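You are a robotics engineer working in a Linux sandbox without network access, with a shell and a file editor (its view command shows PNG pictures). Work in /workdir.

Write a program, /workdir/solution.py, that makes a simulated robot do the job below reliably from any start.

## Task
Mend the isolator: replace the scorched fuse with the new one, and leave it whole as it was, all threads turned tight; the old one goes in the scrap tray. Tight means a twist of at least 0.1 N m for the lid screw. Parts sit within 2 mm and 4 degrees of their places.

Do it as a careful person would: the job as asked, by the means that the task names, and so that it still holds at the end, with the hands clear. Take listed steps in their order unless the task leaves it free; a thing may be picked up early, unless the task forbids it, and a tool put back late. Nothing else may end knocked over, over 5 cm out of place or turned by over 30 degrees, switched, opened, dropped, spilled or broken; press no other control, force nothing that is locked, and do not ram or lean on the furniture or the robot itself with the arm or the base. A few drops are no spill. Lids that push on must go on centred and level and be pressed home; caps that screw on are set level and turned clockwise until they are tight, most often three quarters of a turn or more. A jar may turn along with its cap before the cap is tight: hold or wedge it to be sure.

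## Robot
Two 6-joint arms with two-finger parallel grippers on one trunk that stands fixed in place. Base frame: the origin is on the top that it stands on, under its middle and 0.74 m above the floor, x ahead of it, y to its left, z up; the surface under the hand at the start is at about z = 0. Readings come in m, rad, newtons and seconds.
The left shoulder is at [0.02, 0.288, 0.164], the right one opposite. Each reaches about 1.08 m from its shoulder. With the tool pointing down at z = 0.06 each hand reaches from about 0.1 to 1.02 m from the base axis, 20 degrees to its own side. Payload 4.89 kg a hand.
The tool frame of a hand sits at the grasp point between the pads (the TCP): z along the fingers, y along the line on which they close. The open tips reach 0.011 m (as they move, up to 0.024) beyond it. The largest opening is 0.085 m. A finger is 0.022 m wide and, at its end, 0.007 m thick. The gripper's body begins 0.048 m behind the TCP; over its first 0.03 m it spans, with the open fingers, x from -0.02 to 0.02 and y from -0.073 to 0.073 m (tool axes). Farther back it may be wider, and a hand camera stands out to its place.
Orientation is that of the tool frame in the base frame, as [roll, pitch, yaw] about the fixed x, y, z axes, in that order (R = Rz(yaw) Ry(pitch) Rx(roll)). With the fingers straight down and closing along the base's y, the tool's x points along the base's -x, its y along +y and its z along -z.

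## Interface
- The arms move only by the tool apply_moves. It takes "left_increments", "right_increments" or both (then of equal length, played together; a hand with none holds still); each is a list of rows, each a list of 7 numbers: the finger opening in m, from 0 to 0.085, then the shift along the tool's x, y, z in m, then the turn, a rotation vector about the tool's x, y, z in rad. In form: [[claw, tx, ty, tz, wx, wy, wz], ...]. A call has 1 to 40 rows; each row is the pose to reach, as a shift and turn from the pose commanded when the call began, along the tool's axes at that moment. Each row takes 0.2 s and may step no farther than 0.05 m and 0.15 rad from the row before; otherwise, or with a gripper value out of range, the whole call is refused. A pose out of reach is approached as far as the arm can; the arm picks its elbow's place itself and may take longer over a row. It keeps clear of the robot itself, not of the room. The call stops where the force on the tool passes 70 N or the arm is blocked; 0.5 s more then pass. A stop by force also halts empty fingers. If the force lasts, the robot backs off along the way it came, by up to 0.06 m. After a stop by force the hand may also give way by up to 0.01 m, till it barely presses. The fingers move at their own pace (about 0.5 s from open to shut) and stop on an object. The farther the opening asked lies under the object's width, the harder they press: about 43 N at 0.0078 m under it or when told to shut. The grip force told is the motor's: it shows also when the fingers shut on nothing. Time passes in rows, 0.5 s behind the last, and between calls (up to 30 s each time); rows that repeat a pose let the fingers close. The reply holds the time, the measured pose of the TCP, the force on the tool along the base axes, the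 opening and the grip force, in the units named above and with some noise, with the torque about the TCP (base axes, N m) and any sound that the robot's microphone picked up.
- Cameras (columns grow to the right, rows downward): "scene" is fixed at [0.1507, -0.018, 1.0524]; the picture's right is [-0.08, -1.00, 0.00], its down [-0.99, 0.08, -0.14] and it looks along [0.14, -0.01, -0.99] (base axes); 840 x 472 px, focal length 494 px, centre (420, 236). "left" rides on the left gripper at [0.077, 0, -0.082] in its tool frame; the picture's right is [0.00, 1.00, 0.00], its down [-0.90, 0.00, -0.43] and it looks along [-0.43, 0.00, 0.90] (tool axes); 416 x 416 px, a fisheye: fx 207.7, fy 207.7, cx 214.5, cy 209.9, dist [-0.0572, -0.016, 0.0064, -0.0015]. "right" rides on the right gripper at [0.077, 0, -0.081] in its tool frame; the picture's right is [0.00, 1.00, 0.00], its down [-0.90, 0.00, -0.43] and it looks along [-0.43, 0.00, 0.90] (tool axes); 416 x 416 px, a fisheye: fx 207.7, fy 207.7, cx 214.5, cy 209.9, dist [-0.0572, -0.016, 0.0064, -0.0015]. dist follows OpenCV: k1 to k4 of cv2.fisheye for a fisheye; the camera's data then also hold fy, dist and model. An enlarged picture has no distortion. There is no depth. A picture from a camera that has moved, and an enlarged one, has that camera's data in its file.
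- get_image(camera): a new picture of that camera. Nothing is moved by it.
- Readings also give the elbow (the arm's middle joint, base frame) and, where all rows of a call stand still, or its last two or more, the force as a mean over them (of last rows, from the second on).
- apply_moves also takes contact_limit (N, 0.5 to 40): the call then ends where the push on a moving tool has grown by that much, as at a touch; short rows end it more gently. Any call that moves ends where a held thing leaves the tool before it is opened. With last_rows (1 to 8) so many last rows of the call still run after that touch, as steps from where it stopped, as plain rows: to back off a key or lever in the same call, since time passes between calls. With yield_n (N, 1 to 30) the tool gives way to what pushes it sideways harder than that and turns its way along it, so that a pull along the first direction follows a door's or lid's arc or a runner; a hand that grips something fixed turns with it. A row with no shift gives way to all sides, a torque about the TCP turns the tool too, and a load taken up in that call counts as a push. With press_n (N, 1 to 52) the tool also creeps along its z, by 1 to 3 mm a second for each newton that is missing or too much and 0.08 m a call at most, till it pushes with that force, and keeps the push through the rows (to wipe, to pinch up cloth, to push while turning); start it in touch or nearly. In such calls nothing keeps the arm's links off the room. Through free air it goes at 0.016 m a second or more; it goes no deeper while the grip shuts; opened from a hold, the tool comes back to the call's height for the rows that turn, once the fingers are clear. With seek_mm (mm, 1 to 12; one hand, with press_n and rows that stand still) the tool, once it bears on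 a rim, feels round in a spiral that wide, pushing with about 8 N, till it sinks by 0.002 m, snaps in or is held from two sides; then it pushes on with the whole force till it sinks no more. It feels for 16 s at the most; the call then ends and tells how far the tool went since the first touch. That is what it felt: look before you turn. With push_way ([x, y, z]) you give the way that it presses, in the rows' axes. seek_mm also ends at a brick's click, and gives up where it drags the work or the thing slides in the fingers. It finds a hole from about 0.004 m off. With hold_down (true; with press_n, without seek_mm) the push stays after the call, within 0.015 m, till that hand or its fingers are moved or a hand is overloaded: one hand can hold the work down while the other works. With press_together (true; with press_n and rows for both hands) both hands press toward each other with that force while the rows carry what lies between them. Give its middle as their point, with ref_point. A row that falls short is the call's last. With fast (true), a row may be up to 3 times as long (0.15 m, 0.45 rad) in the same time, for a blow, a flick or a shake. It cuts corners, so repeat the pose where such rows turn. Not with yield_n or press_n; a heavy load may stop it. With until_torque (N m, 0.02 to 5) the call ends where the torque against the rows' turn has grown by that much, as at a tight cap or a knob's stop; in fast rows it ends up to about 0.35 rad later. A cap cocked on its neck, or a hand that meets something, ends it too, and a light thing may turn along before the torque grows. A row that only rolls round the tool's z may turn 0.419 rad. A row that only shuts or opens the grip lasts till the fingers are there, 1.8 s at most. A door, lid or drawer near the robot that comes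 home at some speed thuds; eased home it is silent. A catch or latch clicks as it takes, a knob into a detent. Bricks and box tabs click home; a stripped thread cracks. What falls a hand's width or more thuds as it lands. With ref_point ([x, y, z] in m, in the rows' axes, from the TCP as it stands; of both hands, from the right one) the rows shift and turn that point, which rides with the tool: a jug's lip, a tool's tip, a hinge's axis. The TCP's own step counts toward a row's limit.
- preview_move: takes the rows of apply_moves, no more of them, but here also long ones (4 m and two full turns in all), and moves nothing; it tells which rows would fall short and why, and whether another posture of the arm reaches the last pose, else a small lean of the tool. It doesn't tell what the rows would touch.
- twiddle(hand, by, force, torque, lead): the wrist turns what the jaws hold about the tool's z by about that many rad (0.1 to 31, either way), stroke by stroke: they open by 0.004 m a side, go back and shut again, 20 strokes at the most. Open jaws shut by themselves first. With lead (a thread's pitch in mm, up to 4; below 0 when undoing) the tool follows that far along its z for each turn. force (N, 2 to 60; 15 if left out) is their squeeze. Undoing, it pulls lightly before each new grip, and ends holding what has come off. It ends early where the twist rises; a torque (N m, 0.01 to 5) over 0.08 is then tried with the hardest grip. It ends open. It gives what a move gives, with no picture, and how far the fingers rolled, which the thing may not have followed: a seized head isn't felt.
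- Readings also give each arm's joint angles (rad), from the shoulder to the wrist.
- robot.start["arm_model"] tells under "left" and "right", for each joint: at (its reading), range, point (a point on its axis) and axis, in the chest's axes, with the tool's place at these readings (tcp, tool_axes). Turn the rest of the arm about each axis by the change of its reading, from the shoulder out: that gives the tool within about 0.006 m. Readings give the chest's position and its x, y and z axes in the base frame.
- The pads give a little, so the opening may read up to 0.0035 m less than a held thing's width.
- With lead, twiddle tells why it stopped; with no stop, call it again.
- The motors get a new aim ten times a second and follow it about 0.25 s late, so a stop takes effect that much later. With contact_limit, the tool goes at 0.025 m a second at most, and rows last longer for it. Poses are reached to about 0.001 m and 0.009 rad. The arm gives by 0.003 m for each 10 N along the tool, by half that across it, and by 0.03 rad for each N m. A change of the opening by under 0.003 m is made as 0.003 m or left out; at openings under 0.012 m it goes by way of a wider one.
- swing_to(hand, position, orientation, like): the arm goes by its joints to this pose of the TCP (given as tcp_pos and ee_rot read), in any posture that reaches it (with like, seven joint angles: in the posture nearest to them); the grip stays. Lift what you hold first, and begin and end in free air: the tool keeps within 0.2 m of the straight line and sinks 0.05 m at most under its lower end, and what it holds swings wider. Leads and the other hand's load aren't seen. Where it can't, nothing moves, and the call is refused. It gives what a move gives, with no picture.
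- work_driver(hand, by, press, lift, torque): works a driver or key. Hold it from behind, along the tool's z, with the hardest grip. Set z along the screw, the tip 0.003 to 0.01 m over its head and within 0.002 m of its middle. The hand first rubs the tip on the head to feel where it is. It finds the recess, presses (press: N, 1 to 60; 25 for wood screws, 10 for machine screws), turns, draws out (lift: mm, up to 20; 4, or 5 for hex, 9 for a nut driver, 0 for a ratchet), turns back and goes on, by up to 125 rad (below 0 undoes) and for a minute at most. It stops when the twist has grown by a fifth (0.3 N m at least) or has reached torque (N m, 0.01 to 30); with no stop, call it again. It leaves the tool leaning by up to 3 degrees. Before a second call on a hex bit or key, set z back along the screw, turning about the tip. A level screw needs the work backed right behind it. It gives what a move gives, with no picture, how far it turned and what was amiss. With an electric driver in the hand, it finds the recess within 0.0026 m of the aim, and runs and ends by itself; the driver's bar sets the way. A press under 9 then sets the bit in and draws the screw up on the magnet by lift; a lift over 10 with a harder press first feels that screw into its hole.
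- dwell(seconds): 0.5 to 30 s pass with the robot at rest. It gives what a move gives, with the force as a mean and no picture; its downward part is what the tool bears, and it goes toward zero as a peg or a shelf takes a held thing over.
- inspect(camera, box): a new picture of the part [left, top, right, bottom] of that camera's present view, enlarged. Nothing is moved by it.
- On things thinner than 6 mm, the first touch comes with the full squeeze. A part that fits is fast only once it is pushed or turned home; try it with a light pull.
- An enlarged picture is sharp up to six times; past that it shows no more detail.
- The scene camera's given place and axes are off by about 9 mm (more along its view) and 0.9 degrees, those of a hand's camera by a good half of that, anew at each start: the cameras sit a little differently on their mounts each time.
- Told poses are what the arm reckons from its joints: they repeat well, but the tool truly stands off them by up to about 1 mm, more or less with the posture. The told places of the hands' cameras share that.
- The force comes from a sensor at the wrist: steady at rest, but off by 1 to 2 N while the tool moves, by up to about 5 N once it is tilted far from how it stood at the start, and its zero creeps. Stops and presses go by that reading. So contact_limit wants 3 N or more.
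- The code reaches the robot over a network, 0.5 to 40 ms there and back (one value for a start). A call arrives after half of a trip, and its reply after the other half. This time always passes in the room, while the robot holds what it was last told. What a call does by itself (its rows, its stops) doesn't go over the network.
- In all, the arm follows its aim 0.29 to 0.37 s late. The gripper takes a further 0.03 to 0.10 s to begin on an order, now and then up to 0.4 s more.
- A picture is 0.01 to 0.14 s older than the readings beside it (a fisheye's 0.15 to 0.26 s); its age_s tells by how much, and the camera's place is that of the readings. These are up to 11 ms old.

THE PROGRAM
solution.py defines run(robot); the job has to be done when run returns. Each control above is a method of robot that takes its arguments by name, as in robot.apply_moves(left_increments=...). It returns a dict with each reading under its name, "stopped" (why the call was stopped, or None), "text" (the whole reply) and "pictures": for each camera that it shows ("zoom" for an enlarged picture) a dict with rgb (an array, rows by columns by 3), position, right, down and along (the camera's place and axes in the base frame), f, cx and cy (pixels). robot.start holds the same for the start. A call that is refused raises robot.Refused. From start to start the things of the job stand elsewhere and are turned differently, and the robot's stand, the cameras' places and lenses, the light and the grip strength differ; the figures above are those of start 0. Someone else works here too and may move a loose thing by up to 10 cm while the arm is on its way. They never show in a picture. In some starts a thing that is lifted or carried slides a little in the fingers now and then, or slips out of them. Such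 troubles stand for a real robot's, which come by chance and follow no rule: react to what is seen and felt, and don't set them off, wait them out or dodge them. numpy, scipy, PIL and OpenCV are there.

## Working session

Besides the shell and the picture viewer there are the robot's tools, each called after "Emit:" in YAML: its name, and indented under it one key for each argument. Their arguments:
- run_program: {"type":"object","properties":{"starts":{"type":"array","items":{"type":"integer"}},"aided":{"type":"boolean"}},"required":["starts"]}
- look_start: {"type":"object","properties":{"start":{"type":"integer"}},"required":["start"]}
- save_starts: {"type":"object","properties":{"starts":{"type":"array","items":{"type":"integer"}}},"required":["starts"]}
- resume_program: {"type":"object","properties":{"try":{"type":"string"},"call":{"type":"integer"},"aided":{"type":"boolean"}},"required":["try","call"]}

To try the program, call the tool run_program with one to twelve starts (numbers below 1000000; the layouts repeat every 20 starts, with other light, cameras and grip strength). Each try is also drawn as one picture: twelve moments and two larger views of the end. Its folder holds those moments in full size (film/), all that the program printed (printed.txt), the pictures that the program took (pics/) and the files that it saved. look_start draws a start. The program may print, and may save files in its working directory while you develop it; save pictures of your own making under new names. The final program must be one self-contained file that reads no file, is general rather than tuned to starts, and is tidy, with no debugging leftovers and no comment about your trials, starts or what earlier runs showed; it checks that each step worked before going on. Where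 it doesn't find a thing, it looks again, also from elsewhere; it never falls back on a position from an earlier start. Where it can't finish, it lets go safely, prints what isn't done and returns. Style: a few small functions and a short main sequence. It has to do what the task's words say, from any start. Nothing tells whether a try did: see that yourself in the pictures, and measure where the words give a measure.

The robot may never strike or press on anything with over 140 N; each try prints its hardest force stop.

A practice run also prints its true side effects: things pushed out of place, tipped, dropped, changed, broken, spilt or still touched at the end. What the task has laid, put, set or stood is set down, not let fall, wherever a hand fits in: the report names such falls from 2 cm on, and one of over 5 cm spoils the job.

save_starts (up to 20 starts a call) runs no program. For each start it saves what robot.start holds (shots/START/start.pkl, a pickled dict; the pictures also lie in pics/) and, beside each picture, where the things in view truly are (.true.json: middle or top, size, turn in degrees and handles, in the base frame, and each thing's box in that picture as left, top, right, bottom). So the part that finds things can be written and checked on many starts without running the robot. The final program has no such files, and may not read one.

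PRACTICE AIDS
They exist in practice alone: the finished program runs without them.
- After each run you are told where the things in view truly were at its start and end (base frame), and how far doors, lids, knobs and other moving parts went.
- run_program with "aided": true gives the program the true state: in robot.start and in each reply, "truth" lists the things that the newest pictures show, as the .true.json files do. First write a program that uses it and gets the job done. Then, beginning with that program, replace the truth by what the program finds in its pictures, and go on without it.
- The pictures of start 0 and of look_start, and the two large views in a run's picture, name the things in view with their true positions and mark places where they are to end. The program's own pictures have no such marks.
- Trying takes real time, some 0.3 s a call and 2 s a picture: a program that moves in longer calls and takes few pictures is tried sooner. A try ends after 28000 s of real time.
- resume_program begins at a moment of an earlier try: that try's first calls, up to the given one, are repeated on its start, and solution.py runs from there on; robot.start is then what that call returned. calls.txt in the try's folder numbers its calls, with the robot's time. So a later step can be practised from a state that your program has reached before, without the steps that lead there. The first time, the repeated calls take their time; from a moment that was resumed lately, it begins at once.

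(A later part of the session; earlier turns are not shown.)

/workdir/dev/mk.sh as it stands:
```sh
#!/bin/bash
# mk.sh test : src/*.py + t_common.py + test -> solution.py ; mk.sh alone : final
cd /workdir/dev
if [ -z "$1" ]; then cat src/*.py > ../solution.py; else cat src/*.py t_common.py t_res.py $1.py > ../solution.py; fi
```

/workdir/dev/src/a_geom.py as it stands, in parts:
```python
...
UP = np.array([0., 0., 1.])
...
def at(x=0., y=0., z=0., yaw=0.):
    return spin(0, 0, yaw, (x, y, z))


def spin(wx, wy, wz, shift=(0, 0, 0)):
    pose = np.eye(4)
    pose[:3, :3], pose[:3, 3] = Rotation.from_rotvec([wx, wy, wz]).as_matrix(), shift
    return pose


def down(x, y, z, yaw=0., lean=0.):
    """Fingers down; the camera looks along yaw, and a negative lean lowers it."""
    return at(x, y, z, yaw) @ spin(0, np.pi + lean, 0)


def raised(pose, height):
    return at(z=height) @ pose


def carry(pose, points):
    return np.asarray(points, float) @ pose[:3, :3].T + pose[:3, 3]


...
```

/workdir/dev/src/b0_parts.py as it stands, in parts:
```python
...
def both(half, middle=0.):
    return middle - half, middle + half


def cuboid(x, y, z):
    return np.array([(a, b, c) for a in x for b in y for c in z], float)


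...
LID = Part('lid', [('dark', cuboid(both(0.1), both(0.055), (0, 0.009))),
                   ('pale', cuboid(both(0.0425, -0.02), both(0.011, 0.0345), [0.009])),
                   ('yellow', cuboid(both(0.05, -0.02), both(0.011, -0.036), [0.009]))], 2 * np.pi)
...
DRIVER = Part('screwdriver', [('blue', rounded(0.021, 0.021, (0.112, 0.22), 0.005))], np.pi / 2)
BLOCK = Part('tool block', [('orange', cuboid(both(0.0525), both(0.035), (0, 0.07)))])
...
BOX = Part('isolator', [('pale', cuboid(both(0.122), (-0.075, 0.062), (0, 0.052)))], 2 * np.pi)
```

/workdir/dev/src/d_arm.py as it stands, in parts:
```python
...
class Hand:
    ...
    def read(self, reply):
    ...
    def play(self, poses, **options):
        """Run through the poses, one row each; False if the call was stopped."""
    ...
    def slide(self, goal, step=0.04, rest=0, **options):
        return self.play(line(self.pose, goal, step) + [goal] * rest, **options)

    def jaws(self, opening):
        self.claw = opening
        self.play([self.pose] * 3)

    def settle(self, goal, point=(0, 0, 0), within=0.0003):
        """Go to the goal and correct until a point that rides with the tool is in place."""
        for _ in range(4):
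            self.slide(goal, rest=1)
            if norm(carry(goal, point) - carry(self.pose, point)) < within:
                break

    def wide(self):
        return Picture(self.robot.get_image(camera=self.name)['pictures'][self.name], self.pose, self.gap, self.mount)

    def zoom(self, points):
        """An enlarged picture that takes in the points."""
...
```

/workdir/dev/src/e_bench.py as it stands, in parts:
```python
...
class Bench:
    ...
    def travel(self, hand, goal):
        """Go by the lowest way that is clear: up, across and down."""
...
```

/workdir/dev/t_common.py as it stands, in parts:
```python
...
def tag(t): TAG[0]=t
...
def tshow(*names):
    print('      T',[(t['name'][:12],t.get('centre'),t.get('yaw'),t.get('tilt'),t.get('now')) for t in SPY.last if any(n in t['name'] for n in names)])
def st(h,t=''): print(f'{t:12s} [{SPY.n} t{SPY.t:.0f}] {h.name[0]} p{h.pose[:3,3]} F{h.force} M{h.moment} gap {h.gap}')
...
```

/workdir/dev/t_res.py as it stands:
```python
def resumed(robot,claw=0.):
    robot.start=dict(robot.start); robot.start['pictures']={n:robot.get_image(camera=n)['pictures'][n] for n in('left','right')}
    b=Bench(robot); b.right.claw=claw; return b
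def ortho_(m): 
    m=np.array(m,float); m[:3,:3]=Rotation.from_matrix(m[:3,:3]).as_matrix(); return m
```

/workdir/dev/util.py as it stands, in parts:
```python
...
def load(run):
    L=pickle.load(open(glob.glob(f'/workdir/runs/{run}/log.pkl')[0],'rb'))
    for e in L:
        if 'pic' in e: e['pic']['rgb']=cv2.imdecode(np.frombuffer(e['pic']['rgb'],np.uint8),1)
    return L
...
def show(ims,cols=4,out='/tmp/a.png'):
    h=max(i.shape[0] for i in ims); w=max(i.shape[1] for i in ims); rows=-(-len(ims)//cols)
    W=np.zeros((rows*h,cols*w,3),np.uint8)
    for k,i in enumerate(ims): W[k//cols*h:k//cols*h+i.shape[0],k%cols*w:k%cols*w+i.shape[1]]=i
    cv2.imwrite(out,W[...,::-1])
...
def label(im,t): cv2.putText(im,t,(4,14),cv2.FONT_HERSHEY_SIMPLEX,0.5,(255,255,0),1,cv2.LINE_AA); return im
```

```bash
cd /workdir/dev; cat t_common.py t_res.py t2.py t3.py util.py
```

```text
import pickle, sys, traceback
np.set_printoptions(precision=4, suppress=True, linewidth=200)
LOG=[]; TRUTH={}; TAG=['']
class Spy:
    def __init__(s,robot): s.r=robot; s.start=robot.start; s.Refused=robot.Refused; s.note(robot.start); s.t=0; s.n=0
    def note(s,r):
        if r.get('truth'):
            for n in {t['name'] for t in r['truth']}: TRUTH[n]=[t for t in r['truth'] if t['name']==n]
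            s.last=r['truth']
    def __getattr__(s,n):
        f=getattr(s.r,n)
        def g(**k):
            r=f(**k); s.n+=1; s.t=r.get('time',s.t)
            if n in('get_image','inspect'): s.note(r)
            extra=[l for l in r['text'].split('\n') if not l.startswith(('left_','right_','chest','time','left joints allow','right joints allow'))]
            if n not in('get_image','inspect','preview_move') and extra: print(f'   [{s.n} t{s.t:.0f}]',' | '.join(e.replace('the force on the tool changed by as much as was asked','CONTACT')[:130] for e in extra))
            return r
        return g
_init=Picture.__init__
def _pinit(s,data,hand_pose,gap,mount):
    _init(s,data,hand_pose,gap,mount)
    LOG.append(dict(tag=TAG[0],pic=dict(data,rgb=cv2.imencode('.png',data['rgb'])[1].tobytes()),pose=hand_pose.copy(),gap=gap,mount=mount.copy(),truth=getattr(SPY,'last',None)))
Picture.__init__=_pinit
def tag(t): TAG[0]=t
def tpose(n,z=0,k=0): t=TRUTH[n][k]; return at(*t['centre'][:2],z,np.radians(t['yaw']))
def tshow(*names):
    print('      T',[(t['name'][:12],t.get('centre'),t.get('yaw'),t.get('tilt'),t.get('now')) for t in SPY.last if any(n in t['name'] for n in names)])
def st(h,t=''): print(f'{t:12s} [{SPY.n} t{SPY.t:.0f}] {h.name[0]} p{h.pose[:3,3]} F{h.force} M{h.moment} gap {h.gap}')
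def run(robot):
    global SPY
    SPY=Spy(robot)
    try: main(SPY)
    except Exception: traceback.print_exc(file=sys.stdout)
    finally: pickle.dump(LOG,open('log.pkl','wb'))
def resumed(robot,claw=0.):
    robot.start=dict(robot.start); robot.start['pictures']={n:robot.get_image(camera=n)['pictures'][n] for n in('left','right')}
    b=Bench(robot); b.right.claw=claw; return b
def ortho_(m): 
    m=np.array(m,float); m[:3,:3]=Rotation.from_matrix(m[:3,:3]).as_matrix(); return m
def calib(b,L):
    a=b.right; views=[]
    for roll,z,side,ahead in ((2.4,0.19,0,0.02),(0.8,0.3,0.12,0),(-0.8,0.3,-0.12,0.0),(-2.4,0.19,0,0.02)):
        x,y=L[:2,3]; yaw=arm_shape(1,down(x,y,z))[0]+roll
        opts=[]
        for dz in (0,0.06,0.12):
          for k in (1,-1):
            g=at(x,y,z+dz,yaw)@down(ahead,side*k,0); opts.append((dz*3,[g],g))
        b.travel(a,b.choose(a,opts)); tag('cal'); views.append(a.zoom(carry(L,LID.ring)))
    a.mount,L,res=calibrate(views,LID,L); print('cal',np.degrees(rotvec(a.mount)),a.mount[:3,3]*1e3,res,L[:3,3],np.degrees(heading(L)))
    return L
def holddown(b,P,f=40):
    l=b.left; l.jaws(0)
    g=b.choose(l,[(abs(d),[g],g) for d in (0,.4,-.4,.8,-.8) for g in [P@down(0,0,0.003,d,-0.6)@at(z=-0.024)]],(BOX,LID,PLUG))
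    pre=raised(g,0.02); b.travel(l,pre@at(z=-0.1)); l.slide(pre); l.slide(raised(g,-0.015),step=0.004,contact_limit=5); st(l,'touch')
    l.play([l.pose]*6,press_n=f,push_way=[float(v) for v in l.pose[:3,:3].T@-UP],hold_down=True); st(l,'hold')
def letgo(b):
    l=b.left; l.slide(raised(l.pose,0.03),step=0.01); l.slide(l.pose@at(z=-0.1)); b.travel(l,REST['left'])
def main(robot):
    b=Bench(robot); a,l=b.right,b.left
    for h in (a,l): h.slide(raised(h.pose,HIGH-h.pose[2,3]))
    b.travel(l,REST['left']); tag('survey'); V=b.survey()
    L=max((detect(v,LID,0.046) for v in V),key=lambda r:r[1])[0]
    b.where.update({BOX:raised(L,-0.046),LID:L,PLUG:L@at(0.048,0,-0.016),DRIVER:tpose('electric cross screwdriver',0.006),BLOCK:tpose('tool block')})
    L=calib(b,L); B=raised(L,-0.046); b.where.update({BOX:B,LID:L,PLUG:B@at(0.048,0,0.03)})
    g=B@down(0.048,0,0.088,np.pi/2); a.claw=0.03
    b.travel(a,raised(g,0.07)); tag('plug_over'); a.zoom(carry(b.where[PLUG],PLUG.ring))
    a.slide(raised(g,0.02)); a.settle(g)
    holddown(b,B@at(-0.028,0,0.072)); a.jaws(0); st(a,'grip')
    a.slide(raised(a.pose,0.02),step=0.002); st(a,'pulled'); letgo(b)
    a.slide(raised(a.pose,0.05),rest=1); tag('plug_held'); a.zoom(carry(a.pose,cuboid(both(.03),both(.03),(0,0.06)))); tshow('plug','isolator')
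    park=down(0.36,0.03,0.0585,heading(g)); b.travel(a,raised(park,0.09)); a.slide(raised(park,0.01),rest=1);  tag('plug_held'); a.zoom(carry(a.pose,cuboid(both(.03),both(.03),(0,0.06))))
    a.slide(raised(park,-0.01),step=0.003,contact_limit=4); st(a,'set'); a.jaws(0.03); a.slide(raised(park,0.09),rest=1)
    P=b.where[PLUG]=at(0.36,0.03,0,heading(B))
    for yaw,lean in ((0,0),(0,-0.5),(-1.57,-0.5)):
        b.travel(a,down(0.36,0.03,0.03,heading(g)+yaw,lean)@at(z=-0.14)); tag('plug_table'); a.zoom(carry(P,cuboid(both(.035),both(.035),(0,0.054)))); tshow('plug')
    b.travel(a,B@down(0.06,0,0.15,np.pi/2)); tag('plug_hole'); a.zoom(carry(B,cuboid(both(.04,.06),both(.04),(0.055,))))
    D=b.where[DRIVER]; g=D@down(0,0,0.194,0,-0.26); a.claw=0.07
    b.travel(a,raised(g,0.11)); tag('driver_over'); a.zoom(carry(D,cuboid(both(.04),both(.04),(0.06,0.22))))
    a.slide(raised(g,0.05)); a.slide(g,contact_limit=4); st(a,'at'); a.jaws(0); st(a,'grip'); a.load,a.hold=DRIVER,inv(a.pose)@D
    a.slide(raised(a.pose,0.1),step=0.02,rest=1); tag('driver_held'); a.zoom(carry(a.pose@a.hold,cuboid(both(.035),both(.035),(0,0.13)))); tshow('electric','way')
    tag('driver_tip'); a.zoom(carry(a.pose@a.hold,cuboid(both(.005),both(.005),(0,0.03))))
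    F=at(0.3,-0.1,0.135,np.pi/2); b.travel(a,F@inv(a.hold)); tag('driver_held'); a.zoom(carry(a.pose@a.hold,cuboid(both(.035),both(.035),(0,0.13)))); tshow('electric','way')
    l.claw=0.085; g=down(0.3,-0.1,0.135+0.097,-np.pi/2,-1.0)@at(z=-0.005)
    b.travel(l,g@at(z=-0.15)); l.slide(g,contact_limit=4); st(l,'at')
    l.slide(at(x=-0.023)@g,step=0.002,rest=1,contact_limit=9); st(l,'push'); l.slide(g); l.slide(g@at(z=-0.15)); b.travel(l,REST['left'])
    tag('driver_held'); a.zoom(carry(a.pose@a.hold,cuboid(both(.035),both(.035),(0,0.13)))); tshow('electric','way')
    print(repr(a.hold),repr(a.mount),repr(B))
def main(robot):
    b=resumed(robot); a,l=b.right,b.left
    a.hold=ortho_([[-0.9654, -0.002 , -0.2609,  0.0509],[-0.003 ,  1.    ,  0.0035, -0.0006],[ 0.2609,  0.0041, -0.9653,  0.1879],[0,0,0,1]]); a.load=DRIVER
    a.mount=spin(*np.radians([ 0.0683,-0.0528,-0.2059]),(-0.003169,0.0012834,0.0003184)); B=at(0.2254,-0.0656,0,np.radians(-83.776))
    def tip(): return (a.pose@a.hold)[:3,3]
    for x,offs in ((0.088,(0.004,0.003,0.002,0.001,0)),(-0.088,(-0.004,-0.003,-0.002,-0.001,0))):
        S=B@at(x,0,0.06)
        for o in offs:
            g=at(S[0,3]+o,S[1,3],0.063,0.3)@inv(a.hold)
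            if o==offs[0]: b.travel(a,raised(g,0.03))
            for k in range(3):
                a.slide(g,rest=1); print('   settle',(tip()-(g@a.hold)[:3,3])*1e3)
                if norm(tip()-(g@a.hold)[:3,3])<0.0003: break
            tag('tip_over'); a.zoom(carry(S,cuboid(both(.01),both(.01),(0,0.02))))
            a.slide(raised(g,-0.012),step=0.003,contact_limit=3); print('off',o,'touch',(tip()-S[:3,3])*1e3,a.force)
            way=[float(v) for v in a.pose[:3,:3].T@-UP]
            for k in range(2):
                a.play([a.pose]*12,press_n=10,push_way=way); print('   press',(tip()-S[:3,3])*1e3,a.force,a.moment)
            a.slide(raised(a.pose,0.012),step=0.004,rest=1); a.zoom(carry(S,cuboid(both(.01),both(.01),(0,0.02)))); tshow('lid screw','shaft')
            if any(abs(t['centre'][1]-S[1,3])<0.01 and t['centre'][2]>0.0515 for t in TRUTH['lid screw']): break
        a.slide(raised(a.pose,0.03))
import glob,pickle,sys
src=''.join(open(f).read() for f in sorted(glob.glob('/workdir/dev/src/*.py')))
exec(compile(src,'core','exec'))
np.set_printoptions(precision=4, suppress=True, linewidth=200)
def load(run):
    L=pickle.load(open(glob.glob(f'/workdir/runs/{run}/log.pkl')[0],'rb'))
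    for e in L:
        if 'pic' in e: e['pic']['rgb']=cv2.imdecode(np.frombuffer(e['pic']['rgb'],np.uint8),1)
    return L
def truths(L):
    T={}
    for e in L:
        for t in e.get('truth') or []: T[t['name']]=t
    return T
def tpose(t,z=0): return at(*t['centre'][:2],z,np.radians(t['yaw']))
def ortho(pic,pose,z,hx,hy,res=0.00025,grid=0.01):
    xs,ys=np.arange(-hx,hx,res),np.arange(hy,-hy,-res); X,Y=np.meshgrid(xs,ys)
    u=pic.project(carry(pose,np.dstack([X,Y,np.full_like(X,z)]))).astype(np.float32)
    im=cv2.remap(pic.data['rgb'],u,None,cv2.INTER_LINEAR)
    if grid:
        for g in np.arange(-0.3,0.3,grid):
            c=(255,0,255) if abs(g/0.05-round(g/0.05))<1e-3 else (0,255,255)
            for h in np.arange(-0.3,0.3,grid):
                cv2.circle(im,(int(round((g+hx)/res)),int(round((hy-h)/res))),2 if abs(h)<1e-6 else 1,c,-1)
    return im
def show(ims,cols=4,out='/tmp/a.png'):
    h=max(i.shape[0] for i in ims); w=max(i.shape[1] for i in ims); rows=-(-len(ims)//cols)
    W=np.zeros((rows*h,cols*w,3),np.uint8)
    for k,i in enumerate(ims): W[k//cols*h:k//cols*h+i.shape[0],k%cols*w:k%cols*w+i.shape[1]]=i
    cv2.imwrite(out,W[...,::-1])
def PIC(e,mount=np.eye(4)): return Picture(e['pic'],e['pose'],e['gap'],mount)
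def draw(pic,patches,pose,k=2,reach=2.5):
    im=cv2.resize(pic.data['rgb'],None,fx=k,fy=k,interpolation=cv2.INTER_CUBIC)
    m=cv2.resize(pic.clear,None,fx=k,fy=k)<0.5; im[m]=im[m]*0.7+np.array([0,0,70])
    if pose is None: return im
    rim,n,g=edges(pic,patches,pose,reach)
    if not len(rim): return im
    err=misfit(pic,pose,rim,n,g); tol=max(1.2,0.0006*pic.pixels_per_metre(pose[:3,3]))
    for u,e in zip(pic.project(carry(pose,rim)),err):
        cv2.circle(im,tuple(int(round(((v+.5)*k-.5)*8)) for v in u),10,(0,255,0) if abs(e)<tol else (255,0,255),-1,cv2.LINE_AA,3)
    return im
def label(im,t): cv2.putText(im,t,(4,14),cv2.FONT_HERSHEY_SIMPLEX,0.5,(255,255,0),1,cv2.LINE_AA); return im
```

```bash
cd /workdir; ls runs/022_start0 runs/021_start0 runs/021_start0/pics; cat runs/022_start0/printed.txt; ls shots; cat shots/0/pics/*scene*.true.json | head -c 5000
```

```text
runs/021_start0:
calls.txt
film
film.png
log.pkl
pics
printed.txt
solution.py

runs/021_start0/pics:
000_left.json
000_left.png
000_right.json
000_right.png
000_scene.json
000_scene.png
006_right.json
006_right.png
009_right.json
009_right.png
011_right.json
011_right.png
015_zoom.json
015_zoom.png
018_zoom.json
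018_zoom.png
020_zoom.json
020_zoom.png
023_zoom.json
023_zoom.png
026_zoom.json
026_zoom.png
050_zoom.json
050_zoom.png
054_zoom.json
054_zoom.png
060_zoom.json
060_zoom.png
062_zoom.json
062_zoom.png
065_zoom.json
065_zoom.png
067_zoom.json
067_zoom.png
070_zoom.json
070_zoom.png
076_zoom.json
076_zoom.png
077_zoom.json
077_zoom.png
081_zoom.json
081_zoom.png
093_zoom.json
093_zoom.png

runs/022_start0:
calls.txt
film
film.png
log.pkl
pics
printed.txt
solution.py
   settle [-0.6771 -0.2204  0.127 ]
   settle [ 0.337  -0.1782  0.227 ]
   settle [ 0.337  -0.1782  0.227 ]
   [8 t151] stopped in row 3 (right hand): CONTACT; the commanded pose now lies on the row's line, as far along as the tool got
off 0.004 touch [4.337  0.0218 0.227 ] [-0.5  0.8 -1.7]
   press [ 1.3246  0.3239 -2.059 ] [-1.8  1.   2.4] [-0.22  0.36 -0.08]
   press [ 1.6805  0.7445 -0.6595] [-2.1  0.8  6.5] [-0.25  0.26 -0.1 ]
      T [('lid screw', [0.216, 0.023, 0.049], -84.0, 0, None), ('lid screw', [0.235, -0.152, 0.052], -92.0, 0, None), ('electric cro', [0.238, -0.153, 0.116], None, None, 1694.9)]
   settle [-0.1677 -0.0989 -0.3728]
   settle [-0.1677 -0.1989 -0.3728]
   settle [ 0.0323 -0.3989  0.7272]
   [19 t168] stopped in row 4 (right hand): CONTACT; the commanded pose now lies on the row's line, as far along as the tool got
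off -0.004 touch [-3.8677 -0.2989 -1.0728] [-0.1  0.5 -2.6]
   press [-5.1378 -4.5809 -0.8295] [ 0.7 -3.6 12. ] [-1.19 -0.32 -0.16]
   press [2.1415 4.7212 1.2031] [1.4 3.9 8.6] [ 0.4  -0.49 -0.12]
      T [('lid screw', [0.211, 0.027, 0.056], 47.0, 8, None), ('lid screw', [0.235, -0.152, 0.052], -92.0, 0, None), ('electric cro', [0.216, 0.022, 0.117], None, None, 3989.9)]
0
1
10
11
12
13
14
15
16
17
18
19
2
3
4
5
6
7
8
9
{"time_s": 0.0, "things": [{"name": "isolator", "centre": [0.219, -0.066, 0.026], "size": [0.244, 0.137, 0.052], "yaw": -84.0, "tilt": 0, "foot_top_z": [0.0, 0.052], "box": [376, 237, 499, 316]}, {"name": "isolator lid", "centre": [0.225, -0.065, 0.059], "size": [0.2, 0.11, 0.026], "yaw": -84.0, "tilt": 0, "foot_top_z": [0.046, 0.072], "box": [385, 238, 492, 311]}, {"name": "new fuse", "centre": [0.46, -0.15, 0.011], "size": [0.058, 0.022, 0.022], "yaw": -80.0, "tilt": 0, "foot_top_z": [0.0, 0.022], "box": [451, 159, 479, 175]}, {"name": "lid screw", "centre": [0.216, 0.023, 0.049], "size": [0.011, 0.011, 0.022], "yaw": -84.0, "tilt": 0, "foot_top_z": [0.038, 0.06]}, {"name": "lid screw", "centre": [0.235, -0.152, 0.049], "size": [0.011, 0.011, 0.022], "yaw": -84.0, "tilt": 0, "foot_top_z": [0.038, 0.06]}, {"name": "orange service plug", "centre": [0.231, -0.113, 0.057], "size": [0.034, 0.048, 0.054], "yaw": -84.0, "tilt": 0, "foot_top_z": [0.03, 0.084], "box": [451, 256, 472, 282]}, {"name": "scrap", "top": [0.37, 0.185, 0.004], "size": [0.124, 0.094], "yaw": -88.0}, {"name": "electric cross screwdriver", "centre": [0.434, -0.406, 0.159], "size": [0.042, 0.042, 0.134], "yaw": -72.0, "tilt": 0, "foot_top_z": [0.092, 0.226], "box": [586, 120, 633, 163]}, {"name": "way bar (green end pushed in: it drives in; red: o", "centre": [0.429, -0.407, 0.108], "moves":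 "slides", "axis": [-0.95, -0.31, -0.01], "now": 0.005, "shut_open": [-0.005, 0.005], "box": [598, 160, 605, 168]}, {"name": "leaflet", "centre": [0.692, -0.159, 0.133], "size": [0.42, 0.193, 0.265], "yaw": -90.0, "tilt": 0, "foot_top_z": [0.0, 0.265], "box": [351, 0, 563, 118]}, {"name": "electric cross screwdriver shaft", "centre": [0.435, -0.406, 0.055], "moves": "turns", "axis": [-0.01, 0.0, 1.0], "pivot": [0.435, -0.405, 0.006], "now": -0.0, "shut_open": [0.0, 360.0]}, {"name": "tool block", "centre": [0.435, -0.405, 0.035], "size": [0.105, 0.07, 0.07], "yaw": -72.0, "tilt": 0, "foot_top_z": [0.0, 0.07], "box": [551, 140, 619, 191]}, {"name": "fuse rest", "centre": [0.4, -0.255, 0.009], "size": [0.076, 0.052, 0.017], "yaw": -87.0, "tilt": 0, "foot_top_z": [0.0, 0.017], "box": [496, 175, 533, 203]}, {"name": "scrap tray", "centre": [0.37, 0.185, 0.011], "size": [0.13, 0.1, 0.022], "yaw": -88.0, "tilt": 0, "foot_top_z": [0.0, 0.022], "box": [284, 194, 349, 248]}, {"name": "screw stand", "centre": [0.315, -0.255, 0.009], "size": [0.08, 0.04, 0.017], "yaw": -92.0, "tilt": 0, "foot_top_z": [0.0, 0.017], "box": [500, 217, 539, 237]}]}
```

View /workdir/start0/pics/000_scene.png

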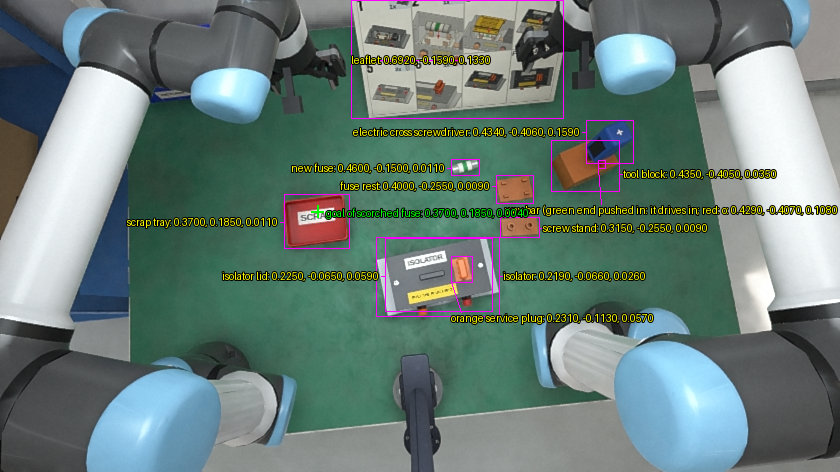

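```bash
cd /workdir; head -5 runs/022_start0/calls.txt | cut -c1-200; tail -3 runs/021_start0/calls.txt | cut -c1-200; cat > dev/t3.py <<'EOF'
def main(robot):
    b=resumed(robot); a,l=b.right,b.left
    a.hold=ortho_([[-0.9654, -0.002 , -0.2609,  0.0509],[-0.003 ,  1.    ,  0.0035, -0.0006],[ 0.2609,  0.0041, -0.9653,  0.1879],[0,0,0,1]]); a.load=DRIVER
    a.mount=spin(*np.radians([ 0.0683,-0.0528,-0.2059]),(-0.003169,0.0012834,0.0003184)); B=at(0.2254,-0.0656,0,np.radians(-83.776))
    def tip(): return (a.pose@a.hold)[:3,3]
    for x,o in ((0.088,0.0),(-0.088,-0.0015)):
        S=B@at(x,0,0.06)
        g=at(S[0,3]+o,S[1,3],0.063,0.3)@inv(a.hold)
        b.travel(a,raised(g,0.03))
        for k in range(2):
            a.slide(g,rest=1); print('   settle',(tip()-(g@a.hold)[:3,3])*1e3)
            if norm(tip()-(g@a.hold)[:3,3])<0.0003: break
        tag('tip_over'); a.zoom(carry(S,cuboid(both(.01),both(.01),(0,0.02))))
        a.slide(raised(g,-0.012),step=0.003,contact_limit=3); print('off',o,'touch',(tip()-S[:3,3])*1e3,a.force,a.moment)
        tag('tip_touch'); a.zoom(carry(S,cuboid(both(.01),both(.01),(0,0.02))))
        way=[float(v) for v in a.pose[:3,:3].T@-UP]
        for k in range(7):
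            a.play([a.pose]*4,press_n=10,push_way=way); print('   press',(tip()-S[:3,3])*1e3,a.force,a.moment,SPY.t)
            a.zoom(carry(S,cuboid(both(.01),both(.01),(0,0.02)))); tshow('lid screw','shaft')
        a.slide(raised(a.pose,0.012),step=0.004,rest=1); a.zoom(carry(S,cuboid(both(.01),both(.01),(0,0.02)))); tshow('lid screw','shaft')
        a.slide(raised(a.pose,0.03))
EOF
dev/mk.sh t3
```

```text
1 1.1 s apply_moves
2 2.2 s apply_moves
3 6.4 s apply_moves
4 9.5 s apply_moves
5 9.5 s get_image
71 141.4 s apply_moves
72 142.9 s apply_moves
73 142.9 s inspect
```

Emit:
resume_program:
  try: "021_start0"
  call: 73
  aided: true

```text
start 0: the program ran to its end; ended at 184 s after 48 calls; force stops 0; side effects: wj drivers power is still touched; picture: runs/023_start0/film.png
truly, at the start (base frame, m): isolator middle [0.219, -0.066, 0.026], turned -84.0 degrees; isolator lid middle [0.225, -0.065, 0.059], turned -84.0 degrees; new fuse middle [0.46, -0.15, 0.011], turned -80.0 degrees; lid screw middle [0.216, 0.023, 0.049], turned -84.0 degrees; lid screw middle [0.235, -0.152, 0.049], turned -84.0 degrees; orange service plug middle [0.231, -0.113, 0.057], turned -84.0 degrees; scrap top [0.37, 0.185, 0.004], turned -88.0 degrees; electric cross screwdriver middle [0.434, -0.406, 0.159], turned -72.0 degrees; way bar (green end pushed in: it drives in; red: o middle [0.429, -0.407, 0.108], slid to 0.005 (shut -0.005, open 0.005); leaflet middle [0.692, -0.159, 0.133], turned -90.0 degrees; electric cross screwdriver shaft middle [0.435, -0.406, 0.055], turned to -0.0 degrees (shut 0.0, open 360.0); tool block middle [0.435, -0.405, 0.035], turned -72.0 degrees; fuse rest middle [0.4, -0.255, 0.009], turned -87.0 degrees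; scrap tray middle [0.37, 0.185, 0.011], turned -88.0 degrees; screw stand middle [0.315, -0.255, 0.009], turned -92.0 degrees
truly, at the end (base frame, m): isolator middle [0.219, -0.066, 0.026], turned -84.0 degrees; isolator lid middle [0.225, -0.065, 0.059], turned -84.0 degrees; new fuse middle [0.46, -0.15, 0.011], turned -80.0 degrees; lid screw middle [0.216, 0.023, 0.049], turned -84.0 degrees; lid screw middle [0.235, -0.153, 0.053], turned 103.0 degrees; orange service plug middle [0.36, 0.03, 0.027], turned -84.0 degrees; scrap top [0.37, 0.185, 0.004], turned -88.0 degrees; electric cross screwdriver middle [0.214, 0.022, 0.251], turned 17.0 degrees; way bar (green end pushed in: it drives in; red: o middle [0.212, 0.027, 0.2], slid to -0.005 (shut -0.005, open 0.005); electric cross screwdriver shaft middle [0.213, 0.022, 0.147], turned to 8266.5 degrees (shut 0.0, open 360.0); scrap tray middle [0.37, 0.185, 0.011], turned -88.0 degrees; screw stand middle [0.315, -0.255, 0.009], turned -92.0 degrees; fuse rest middle [0.4, -0.255, 0.009], turned -87.0 degrees
truly, parts that move: way bar (green end pushed in: it drives in; red: o slides from -5 (shut) to 5 (open) mm: 5 at the start, -5 to 5 on the way, -5 at the end; electric cross screwdriver shaft turns from 0 (shut) to 360 (open) degrees: -0 at the start, -0 to 8266.5 on the way, 8266.5 at the end
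'electric cro', [0.235, -0.152, 0.11], None, None, 3614.7)]
      T [('lid screw', [0.216, 0.023, 0.049], -84.0, 0, None), ('lid screw', [0.235, -0.153, 0.053], 103.0, 0, None), ('electric cro', [0.234, -0.153, 0.119], None, None, 3777.8)]
   settle [ 0.2998 -0.8838 -0.3712]
   settle [-0.4355  1.1396 -0.5717]
   [30 t170] stopped in row 4 (right hand): CONTACT; the commanded pose now lies on the row's line, as far along as the tool got
off -0.0015 touch [-1.5355  0.8396  0.1283] [-0.2  1.5 -3.4] [-0.23 -0.1  -0.1 ]
   press [-1.4969  2.032   0.135 ] [-0.6  1.2  5.9] [-0.13  0.04 -0.09] 171.8
      T [('lid screw', [0.216, 0.023, 0.049], -84.0, 0, None), ('lid screw', [0.235, -0.153, 0.053], 103.0, 0, None), ('electric cro', [0.213, 0.024, 0.109], None, None, 4184.5)]
   press [-0.9428  2.7035  0.1339] [-0.6  0.7  8. ] [-0.16 -0.09 -0.08] 173.4
      T [('lid screw', [0.216, 0.023, 0.049], -84.0, 0, None), ('lid screw', [0.235, -0.153, 0.053], 103.0, 0, None), ('electric cro', [0.213, 0.024, 0.109], None, None, 4780.7)]
   press [-0.9268  2.1469  0.1356] [-1.   1.2  7.7] [-0.13 -0.12 -0.09] 175.0
      T [('lid screw', [0.216, 0.023, 0.049], -84.0, 0, None), ('lid screw', [0.235, -0.153, 0.053], 103.0, 0, None), ('electric cro', [0.214, 0.024, 0.109], None, None, 5445.4)]
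   press [-1.9852  1.6732 -0.168 ] [-0.4  1.   7.6] [-0.23 -0.01 -0.09] 176.6
      T [('lid screw', [0.216, 0.023, 0.049], -84.0, 0, None), ('lid screw', [0.235, -0.153, 0.053], 103.0, 0, None), ('electric cro', [0.213, 0.023, 0.109], None, None, 6126.0)]
   press [-1.4852  1.7732 -0.168 ] [-0.6  1.1  8.1] [-0.18 -0.01 -0.08] 178.1
      T [('lid screw', [0.216, 0.023, 0.049], -84.0, 0, None), ('lid screw', [0.235, -0.153, 0.053], 103.0, 0, None), ('electric cro', [0.213, 0.023, 0.109], None, None, 6821.7)]
   press [-1.3969  2.032   0.135 ] [-0.2  1.2  8.1] [-0.17  0.02 -0.08] 179.7
      T [('lid screw', [0.216, 0.023, 0.049], -84.0, 0, None), ('lid screw', [0.235, -0.153, 0.053], 103.0, 0, None), ('electric cro', [0.214, 0.024, 0.109], None, None, 7527.3)]
   press [-1.6475  1.6983 -0.0701] [-1.2  0.2  5.9] [-0.19 -0.1  -0.08] 181.3
      T [('lid screw', [0.216, 0.023, 0.049], -84.0, 0, None), ('lid screw', [0.235, -0.153, 0.053], 103.0, 0, None), ('electric cro', [0.213, 0.024, 0.109], None, None, 8121.3)]
      T [('lid screw', [0.216, 0.023, 0.049], -84.0, 0, None), ('lid screw', [0.235, -0.153, 0.053], 103.0, 0, None), ('electric cro', [0.213, 0.023, 0.117], None, None, 8266.5)]
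```

```bash
cd /workdir; head -22 runs/023_start0/printed.txt | cut -c1-220; ls runs/023_start0/pics | grep png | tr '\n' ' '; cd dev; python3 - <<'EOF'
exec(open('util.py').read())
L=load('023_start0')
ims=[label(cv2.resize(e['pic']['rgb'],(300,300)),e['tag']) for e in L]
show(ims,5)
EOF
```

```text
   settle [ 0.1092 -0.1633  0.3272]
   settle [ 0.0092 -0.1633  0.2272]
   [7 t150] stopped in row 4 (right hand): CONTACT; the commanded pose now lies on the row's line, as far along as the tool got
off 0.0 touch [ 1.0134  0.3387 -2.0725] [-0.3  2.3 -2.2] [-0.22 -0.16 -0.11]
   press [ 1.1372  0.3224 -1.573 ] [-1.   1.9  8.7] [-0.3   0.06 -0.12] 151.8
      T [('lid screw', [0.216, 0.023, 0.049], -84.0, 0, None), ('lid screw', [0.235, -0.152, 0.05], 149.0, 0, None), ('electric cro', [0.235, -0.153, 0.108], None, None, 231.9)]
   press [ 0.9336  0.4203 -0.6728] [-1.2  1.   8.7] [-0.34 -0.02 -0.11] 153.4
      T [('lid screw', [0.216, 0.023, 0.049], -84.0, 0, None), ('lid screw', [0.235, -0.152, 0.051], -176.0, 0, None), ('electric cro', [0.235, -0.152, 0.109], None, None, 625.6)]
   press [ 1.1996  0.4956 -0.0723] [-0.6  1.8  9.3] [-0.25  0.08 -0.13] 155.0
      T [('lid screw', [0.216, 0.023, 0.049], -84.0, 0, None), ('lid screw', [0.235, -0.152, 0.052], -127.0, 0, None), ('electric cro', [0.235, -0.153, 0.109], None, None, 1031.1)]
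   press [1.4506 0.7134 0.9276] [-0.4  0.9  7.7] [-0.21  0.06 -0.09] 156.6
      T [('lid screw', [0.216, 0.023, 0.049], -84.0, 0, None), ('lid screw', [0.235, -0.152, 0.053], -135.0, 0, None), ('electric cro', [0.235, -0.152, 0.11], None, None, 1743.2)]
   press [1.0233 0.6793 0.927 ] [-0.4  1.3  7.9] [-0.26  0.07 -0.12] 158.1
      T [('lid screw', [0.216, 0.023, 0.049], -84.0, 0, None), ('lid screw', [0.235, -0.152, 0.053], 128.0, 0, None), ('electric cro', [0.235, -0.152, 0.11], None, None, 2365.9)]
   press [1.0233 0.6793 0.927 ] [-0.8  1.   7.3] [-0.26  0.   -0.12] 159.7
      T [('lid screw', [0.216, 0.023, 0.049], -84.0, 0, None), ('lid screw', [0.235, -0.152, 0.053], 35.0, 0, None), ('electric cro', [0.235, -0.152, 0.11], None, None, 2992.7)]
   press [1.3957 0.7931 0.9276] [-0.7  0.9  7.7] [-0.18  0.   -0.11] 161.2
      T [('lid screw', [0.216, 0.023, 0.049], -84.0, 0, None), ('lid screw', [0.235, -0.152, 0.053], -64.0, 0, None), ('electric cro', [0.235, -0.152, 0.11], None, None, 3614.7)]
      T [('lid screw', [0.216, 0.023, 0.049], -84.0, 0, None), ('lid screw', [0.235, -0.153, 0.053], 103.0, 0, None), ('electric cro', [0.234, -0.153, 0.119], None, None, 3777.8)]
   settle [ 0.2998 -0.8838 -0.3712]
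   settle [-0.4355  1.1396 -0.5717]
   [30 t170] stopped in row 4 (right hand): CONTACT; the commanded pose now lies on the row's line, as far along as the tool got
095_zoom.png 096_left.png 097_right.png 101_zoom.png 103_zoom.png 106_zoom.png 108_zoom.png 110_zoom.png 112_zoom.png 114_zoom.png 116_zoom.png 119_zoom.png 121_zoom.png 126_zoom.png 129_zoom.png 131_zoom.png 133_zoom.png 135_zoom.png 137_zoom.png 139_zoom.png 142_zoom.png 144_zoom.png 146_zoom.png 
```

View /tmp/a.png

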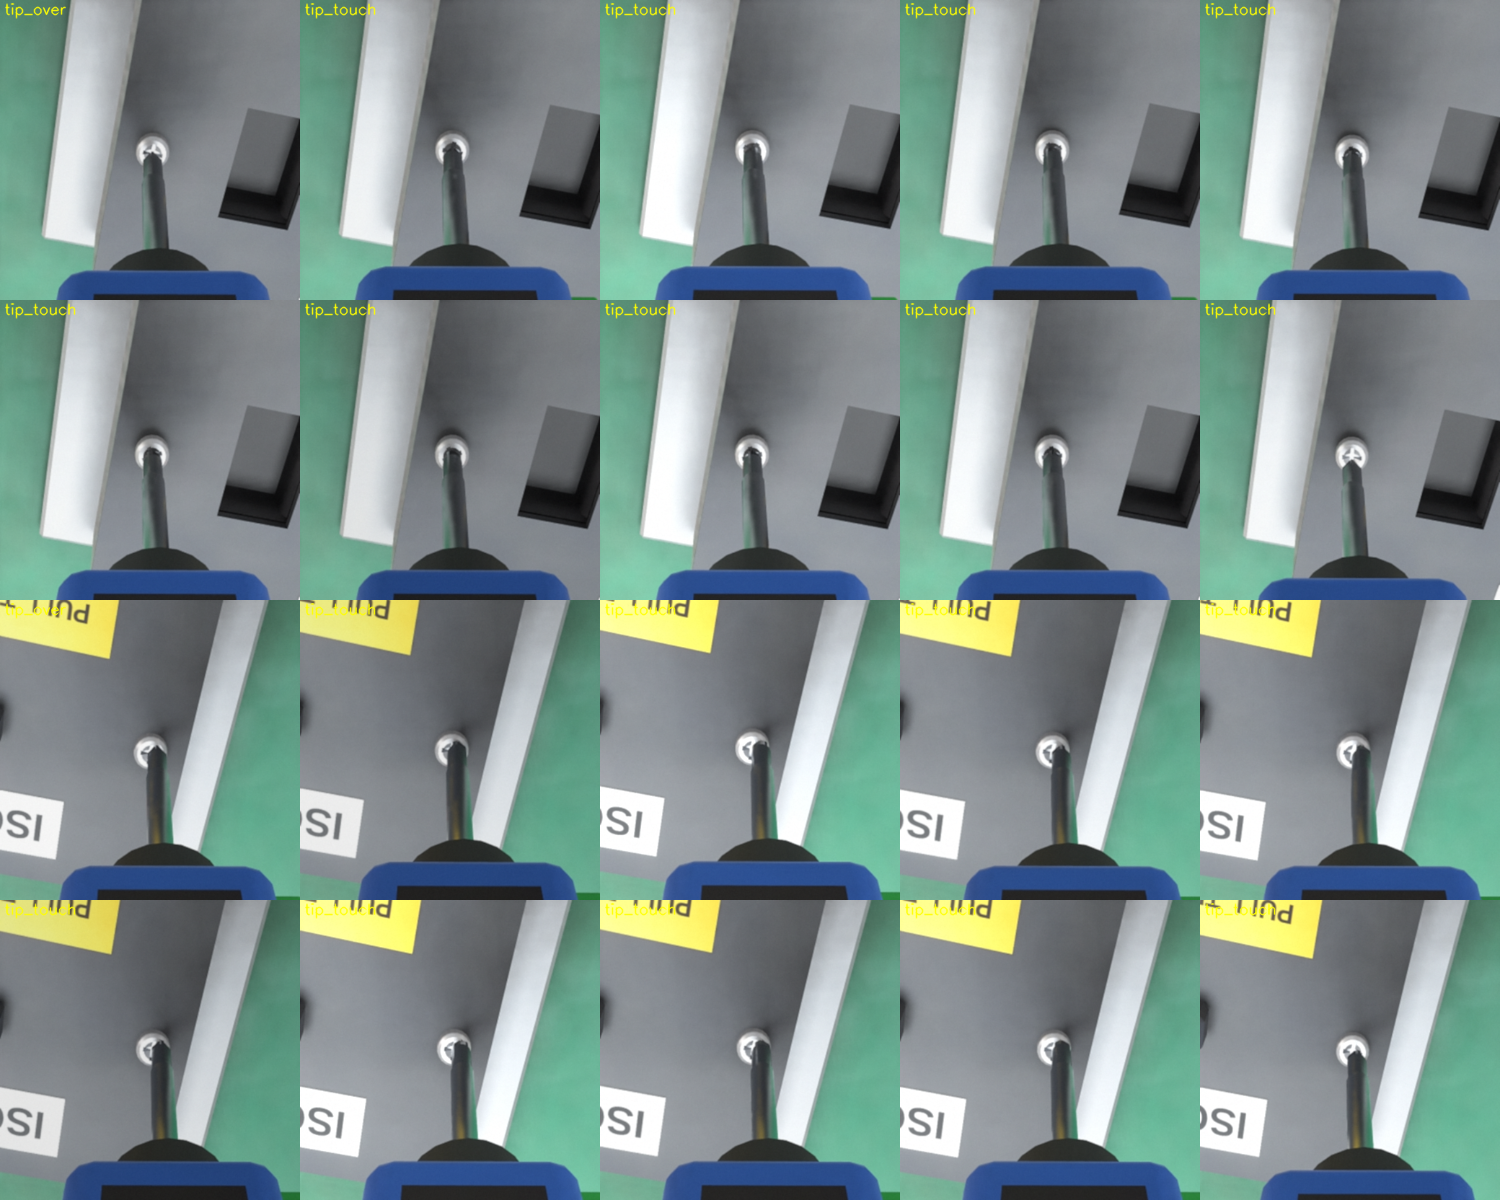

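```bash
cd /workdir; python3 - <<'EOF'
import json,glob
for s in range(20):
    t={x['name']:x for x in json.load(open(glob.glob(f'shots/{s}/pics/*scene*.true.json')[0]))['things']}
    def f(n): return (t[n]['centre'][:2],t[n].get('yaw')) if n in t else None
    print(s,'lid',f('isolator lid'),'drv',f('electric cross screwdriver'),'blk',f('tool block'),'fuse',f('new fuse'),'stand',f('screw stand'))
EOF
cat > dev/t4.py <<'EOF'
def main(robot):
    b=resumed(robot); a,l=b.right,b.left
    a.hold=ortho_([[-0.9654, -0.002 , -0.2609,  0.0509],[-0.003 ,  1.    ,  0.0035, -0.0006],[ 0.2609,  0.0041, -0.9653,  0.1879],[0,0,0,1]]); a.load=DRIVER
    a.mount=spin(*np.radians([ 0.0683,-0.0528,-0.2059]),(-0.003169,0.0012834,0.0003184)); B=at(0.2254,-0.0656,0,np.radians(-83.776))
    def tip(): return (a.pose@a.hold)[:3,3]
    for x in (0.088,-0.088):
        S=B@at(x,0,0.06); Q=B@at(x*0.95,-0.016,0.055)
        g=at(*Q[:3,3],0.3)@inv(a.hold); b.travel(a,raised(g,0.03)); a.slide(raised(g,0.006))
        a.slide(raised(g,-0.012),step=0.003,contact_limit=3); print('lid touch',(tip()-Q[:3,3])*1e3,a.force,a.moment)
        tag('tip_lid'); a.zoom(carry(S,cuboid(both(.02),both(.02),(0,0.02))))
        a.slide(raised(g,0.01))
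        g=at(*S[:3,3],0.3)@inv(a.hold)
        a.slide(raised(g,0.004),rest=1); print('   settle',(tip()-S[:3,3])*1e3)
        a.slide(raised(g,-0.012),step=0.003,contact_limit=3); print('touch',(tip()-S[:3,3])*1e3,a.force,a.moment)
        way=[float(v) for v in a.pose[:3,:3].T@-UP]; zs=[tip()[2]-0.06]
        for k in range(9):
            e=S[:3,3]-tip(); e[2]=0
            if min(zs)<-0.0015: e*=0
            a.play([at(*e)@a.pose]*4,press_n=10,push_way=way); zs.append(tip()[2]-0.06); print('   press',(tip()-S[:3,3])*1e3,a.force,a.moment,SPY.t)
            if zs[-1]-min(zs)>0.002 and zs[-1]-zs[-3]<0.0002: break
        a.slide(raised(a.pose,0.012),step=0.004,rest=1); tag('undone'); a.zoom(carry(S,cuboid(both(.02),both(.02),(0,0.02)))); tshow('lid screw')
        a.slide(raised(a.pose,0.03))
    D=at(0.435,-0.405,0.006,np.radians(-72)); g=D@inv(a.hold)
    b.travel(a,raised(g,0.09)); tag('block'); a.zoom(carry(D,BLOCK.ring)); a.wide()
    a.slide(raised(g,0.07),rest=1); a.slide(raised(g,0.001),step=0.005,contact_limit=3); st(a,'in'); a.jaws(0.07); a.load=None; a.slide(raised(a.pose,0.11),rest=1)
    tag('driver_over'); a.zoom(carry(D,cuboid(both(.04),both(.04),(0.06,0.22)))); tshow('electric','block')
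    # lid
    L=raised(B,0.046); grip=down(-0.01,0,0.035,0); g=L@grip; a.claw=0.03
    b.travel(a,raised(g,0.11)); tag('lid_undone'); a.zoom(carry(L,LID.ring)); a.slide(raised(g,0.025)); a.settle(g); a.jaws(0); st(a,'grip')
    a.slide(raised(g,0.02),step=0.003,contact_limit=12); st(a,'lift'); a.slide(raised(g,0.08),rest=1); tag('lid_held'); a.wide(); a.zoom(carry(a.pose@inv(grip),LID.ring)); tshow('lid')
    P=at(0.5,0.03,0,np.radians(-83.776)); g=P@grip; b.travel(a,raised(g,0.1)); a.slide(raised(g,0.014)); a.slide(raised(g,-0.005),step=0.003,contact_limit=5); st(a,'set'); a.jaws(0.03)
    a.slide(raised(g,0.11),rest=1); tag('lid_parked'); a.zoom(carry(P,LID.ring)); tshow('lid')
    b.travel(a,B@down(-0.03,0,0.16,0)); a.jaws(0.056); tag('box_guard'); a.zoom(carry(B,BOX.ring)); a.wide(); tshow('guard','fuse','isolator')
    b.travel(a,B@down(-0.03,0,0.16,np.pi)); tag('box_guard'); a.zoom(carry(B,BOX.ring))
    a.claw=0.03; b.travel(a,raised(g,0.11)); a.slide(raised(g,0.025)); a.settle(g); a.jaws(0); st(a,'grip')
    a.slide(raised(g,0.02),step=0.003); a.slide(raised(g,0.12),rest=1); tag('lid_held'); a.zoom(carry(a.pose@inv(grip),LID.ring)); tshow('lid')
    g=L@grip; b.travel(a,raised(g,0.06)); a.settle(raised(g,0.016)); tag('lid_held'); a.zoom(carry(a.pose@inv(grip),LID.ring)); tshow('lid')
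    a.slide(raised(g,-0.005),step=0.003,contact_limit=5); st(a,'set'); print(g[:3,3]); a.jaws(0.03)
    a.slide(raised(g,0.11),rest=1); tag('lid_back'); a.zoom(carry(L,LID.ring)); tshow('lid')
EOF
dev/mk.sh t4
```

```text
0 lid ([0.225, -0.065], -84.0) drv ([0.434, -0.406], -72.0) blk ([0.435, -0.405], -72.0) fuse ([0.46, -0.15], -80.0) stand ([0.315, -0.255], -92.0)
1 lid ([0.205, -0.12], -149.0) drv ([0.219, -0.465], -105.0) blk ([0.22, -0.465], -105.0) fuse ([0.45, -0.232], 31.0) stand ([0.265, -0.305], -92.0)
2 lid ([0.222, -0.123], -88.0) drv ([0.327, -0.441], -98.0) blk ([0.328, -0.441], -98.0) fuse ([0.354, -0.157], 90.0) stand ([0.265, -0.305], -92.0)
3 lid ([0.314, -0.066], -79.0) drv ([0.29, -0.429], -119.0) blk ([0.291, -0.429], -119.0) fuse ([0.447, -0.357], 90.0) stand ([0.315, -0.255], -92.0)
4 lid ([0.176, -0.167], -103.0) drv ([0.205, -0.509], -89.0) blk ([0.206, -0.509], -89.0) fuse ([0.372, -0.278], -36.0) stand ([0.265, -0.355], -92.0)
5 lid ([0.358, -0.092], -56.0) drv ([0.325, -0.479], -93.0) blk ([0.326, -0.479], -93.0) fuse ([0.155, -0.167], -105.0) stand ([0.265, -0.305], -92.0)
6 lid ([0.16, -0.145], -102.0) drv ([0.31, -0.48], -72.0) blk ([0.311, -0.48], -72.0) fuse ([0.385, -0.212], -149.0) stand None
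7 lid ([0.31, -0.131], -19.0) drv ([0.306, -0.442], -73.0) blk ([0.307, -0.442], -73.0) fuse ([0.411, -0.443], -136.0) stand None
8 lid ([0.166, -0.178], -152.0) drv ([0.364, -0.539], -110.0) blk ([0.365, -0.539], -110.0) fuse ([0.347, -0.125], 67.0) stand ([0.315, -0.355], -92.0)
9 lid ([0.318, -0.123], -91.0) drv None blk None fuse ([0.436, -0.213], 161.0) stand None
10 lid ([0.237, -0.09], -71.0) drv ([0.238, -0.466], -109.0) blk None fuse ([0.446, -0.255], -97.0) stand None
11 lid ([0.244, -0.101], -59.0) drv ([0.27, -0.484], -91.0) blk ([0.271, -0.485], -91.0) fuse ([0.448, -0.35], 66.0) stand ([0.265, -0.305], -92.0)
12 lid ([0.432, -0.041], -110.0) drv ([0.244, -0.431], -114.0) blk ([0.245, -0.432], -114.0) fuse ([0.373, -0.189], 30.0) stand ([0.315, -0.255], -92.0)
13 lid ([0.189, -0.08], -93.0) drv ([0.375, -0.461], -52.0) blk ([0.376, -0.461], -52.0) fuse ([0.314, -0.2], -4.0) stand None
14 lid ([0.319, -0.09], -88.0) drv None blk None fuse None stand None
15 lid ([0.36, -0.097], -108.0) drv ([0.421, -0.46], -77.0) blk ([0.422, -0.46], -77.0) fuse ([0.422, -0.352], -177.0) stand None
16 lid ([0.275, -0.115], -105.0) drv ([0.211, -0.453], -109.0) blk None fuse ([0.101, -0.041], -80.0) stand None
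17 lid ([0.183, -0.081], -102.0) drv ([0.351, -0.413], -91.0) blk ([0.352, -0.413], -91.0) fuse ([0.498, -0.3], -158.0) stand ([0.315, -0.255], -92.0)
18 lid ([0.268, -0.072], -89.0) drv ([0.371, -0.43], -92.0) blk ([0.372, -0.431], -92.0) fuse ([0.465, -0.016], 27.0) stand ([0.315, -0.255], -92.0)
19 lid ([0.258, -0.101], -111.0) drv ([0.253, -0.456], -118.0) blk ([0.254, -0.457], -118.0) fuse ([0.059, -0.172], 172.0) stand ([0.165, -0.305], -92.0)
```

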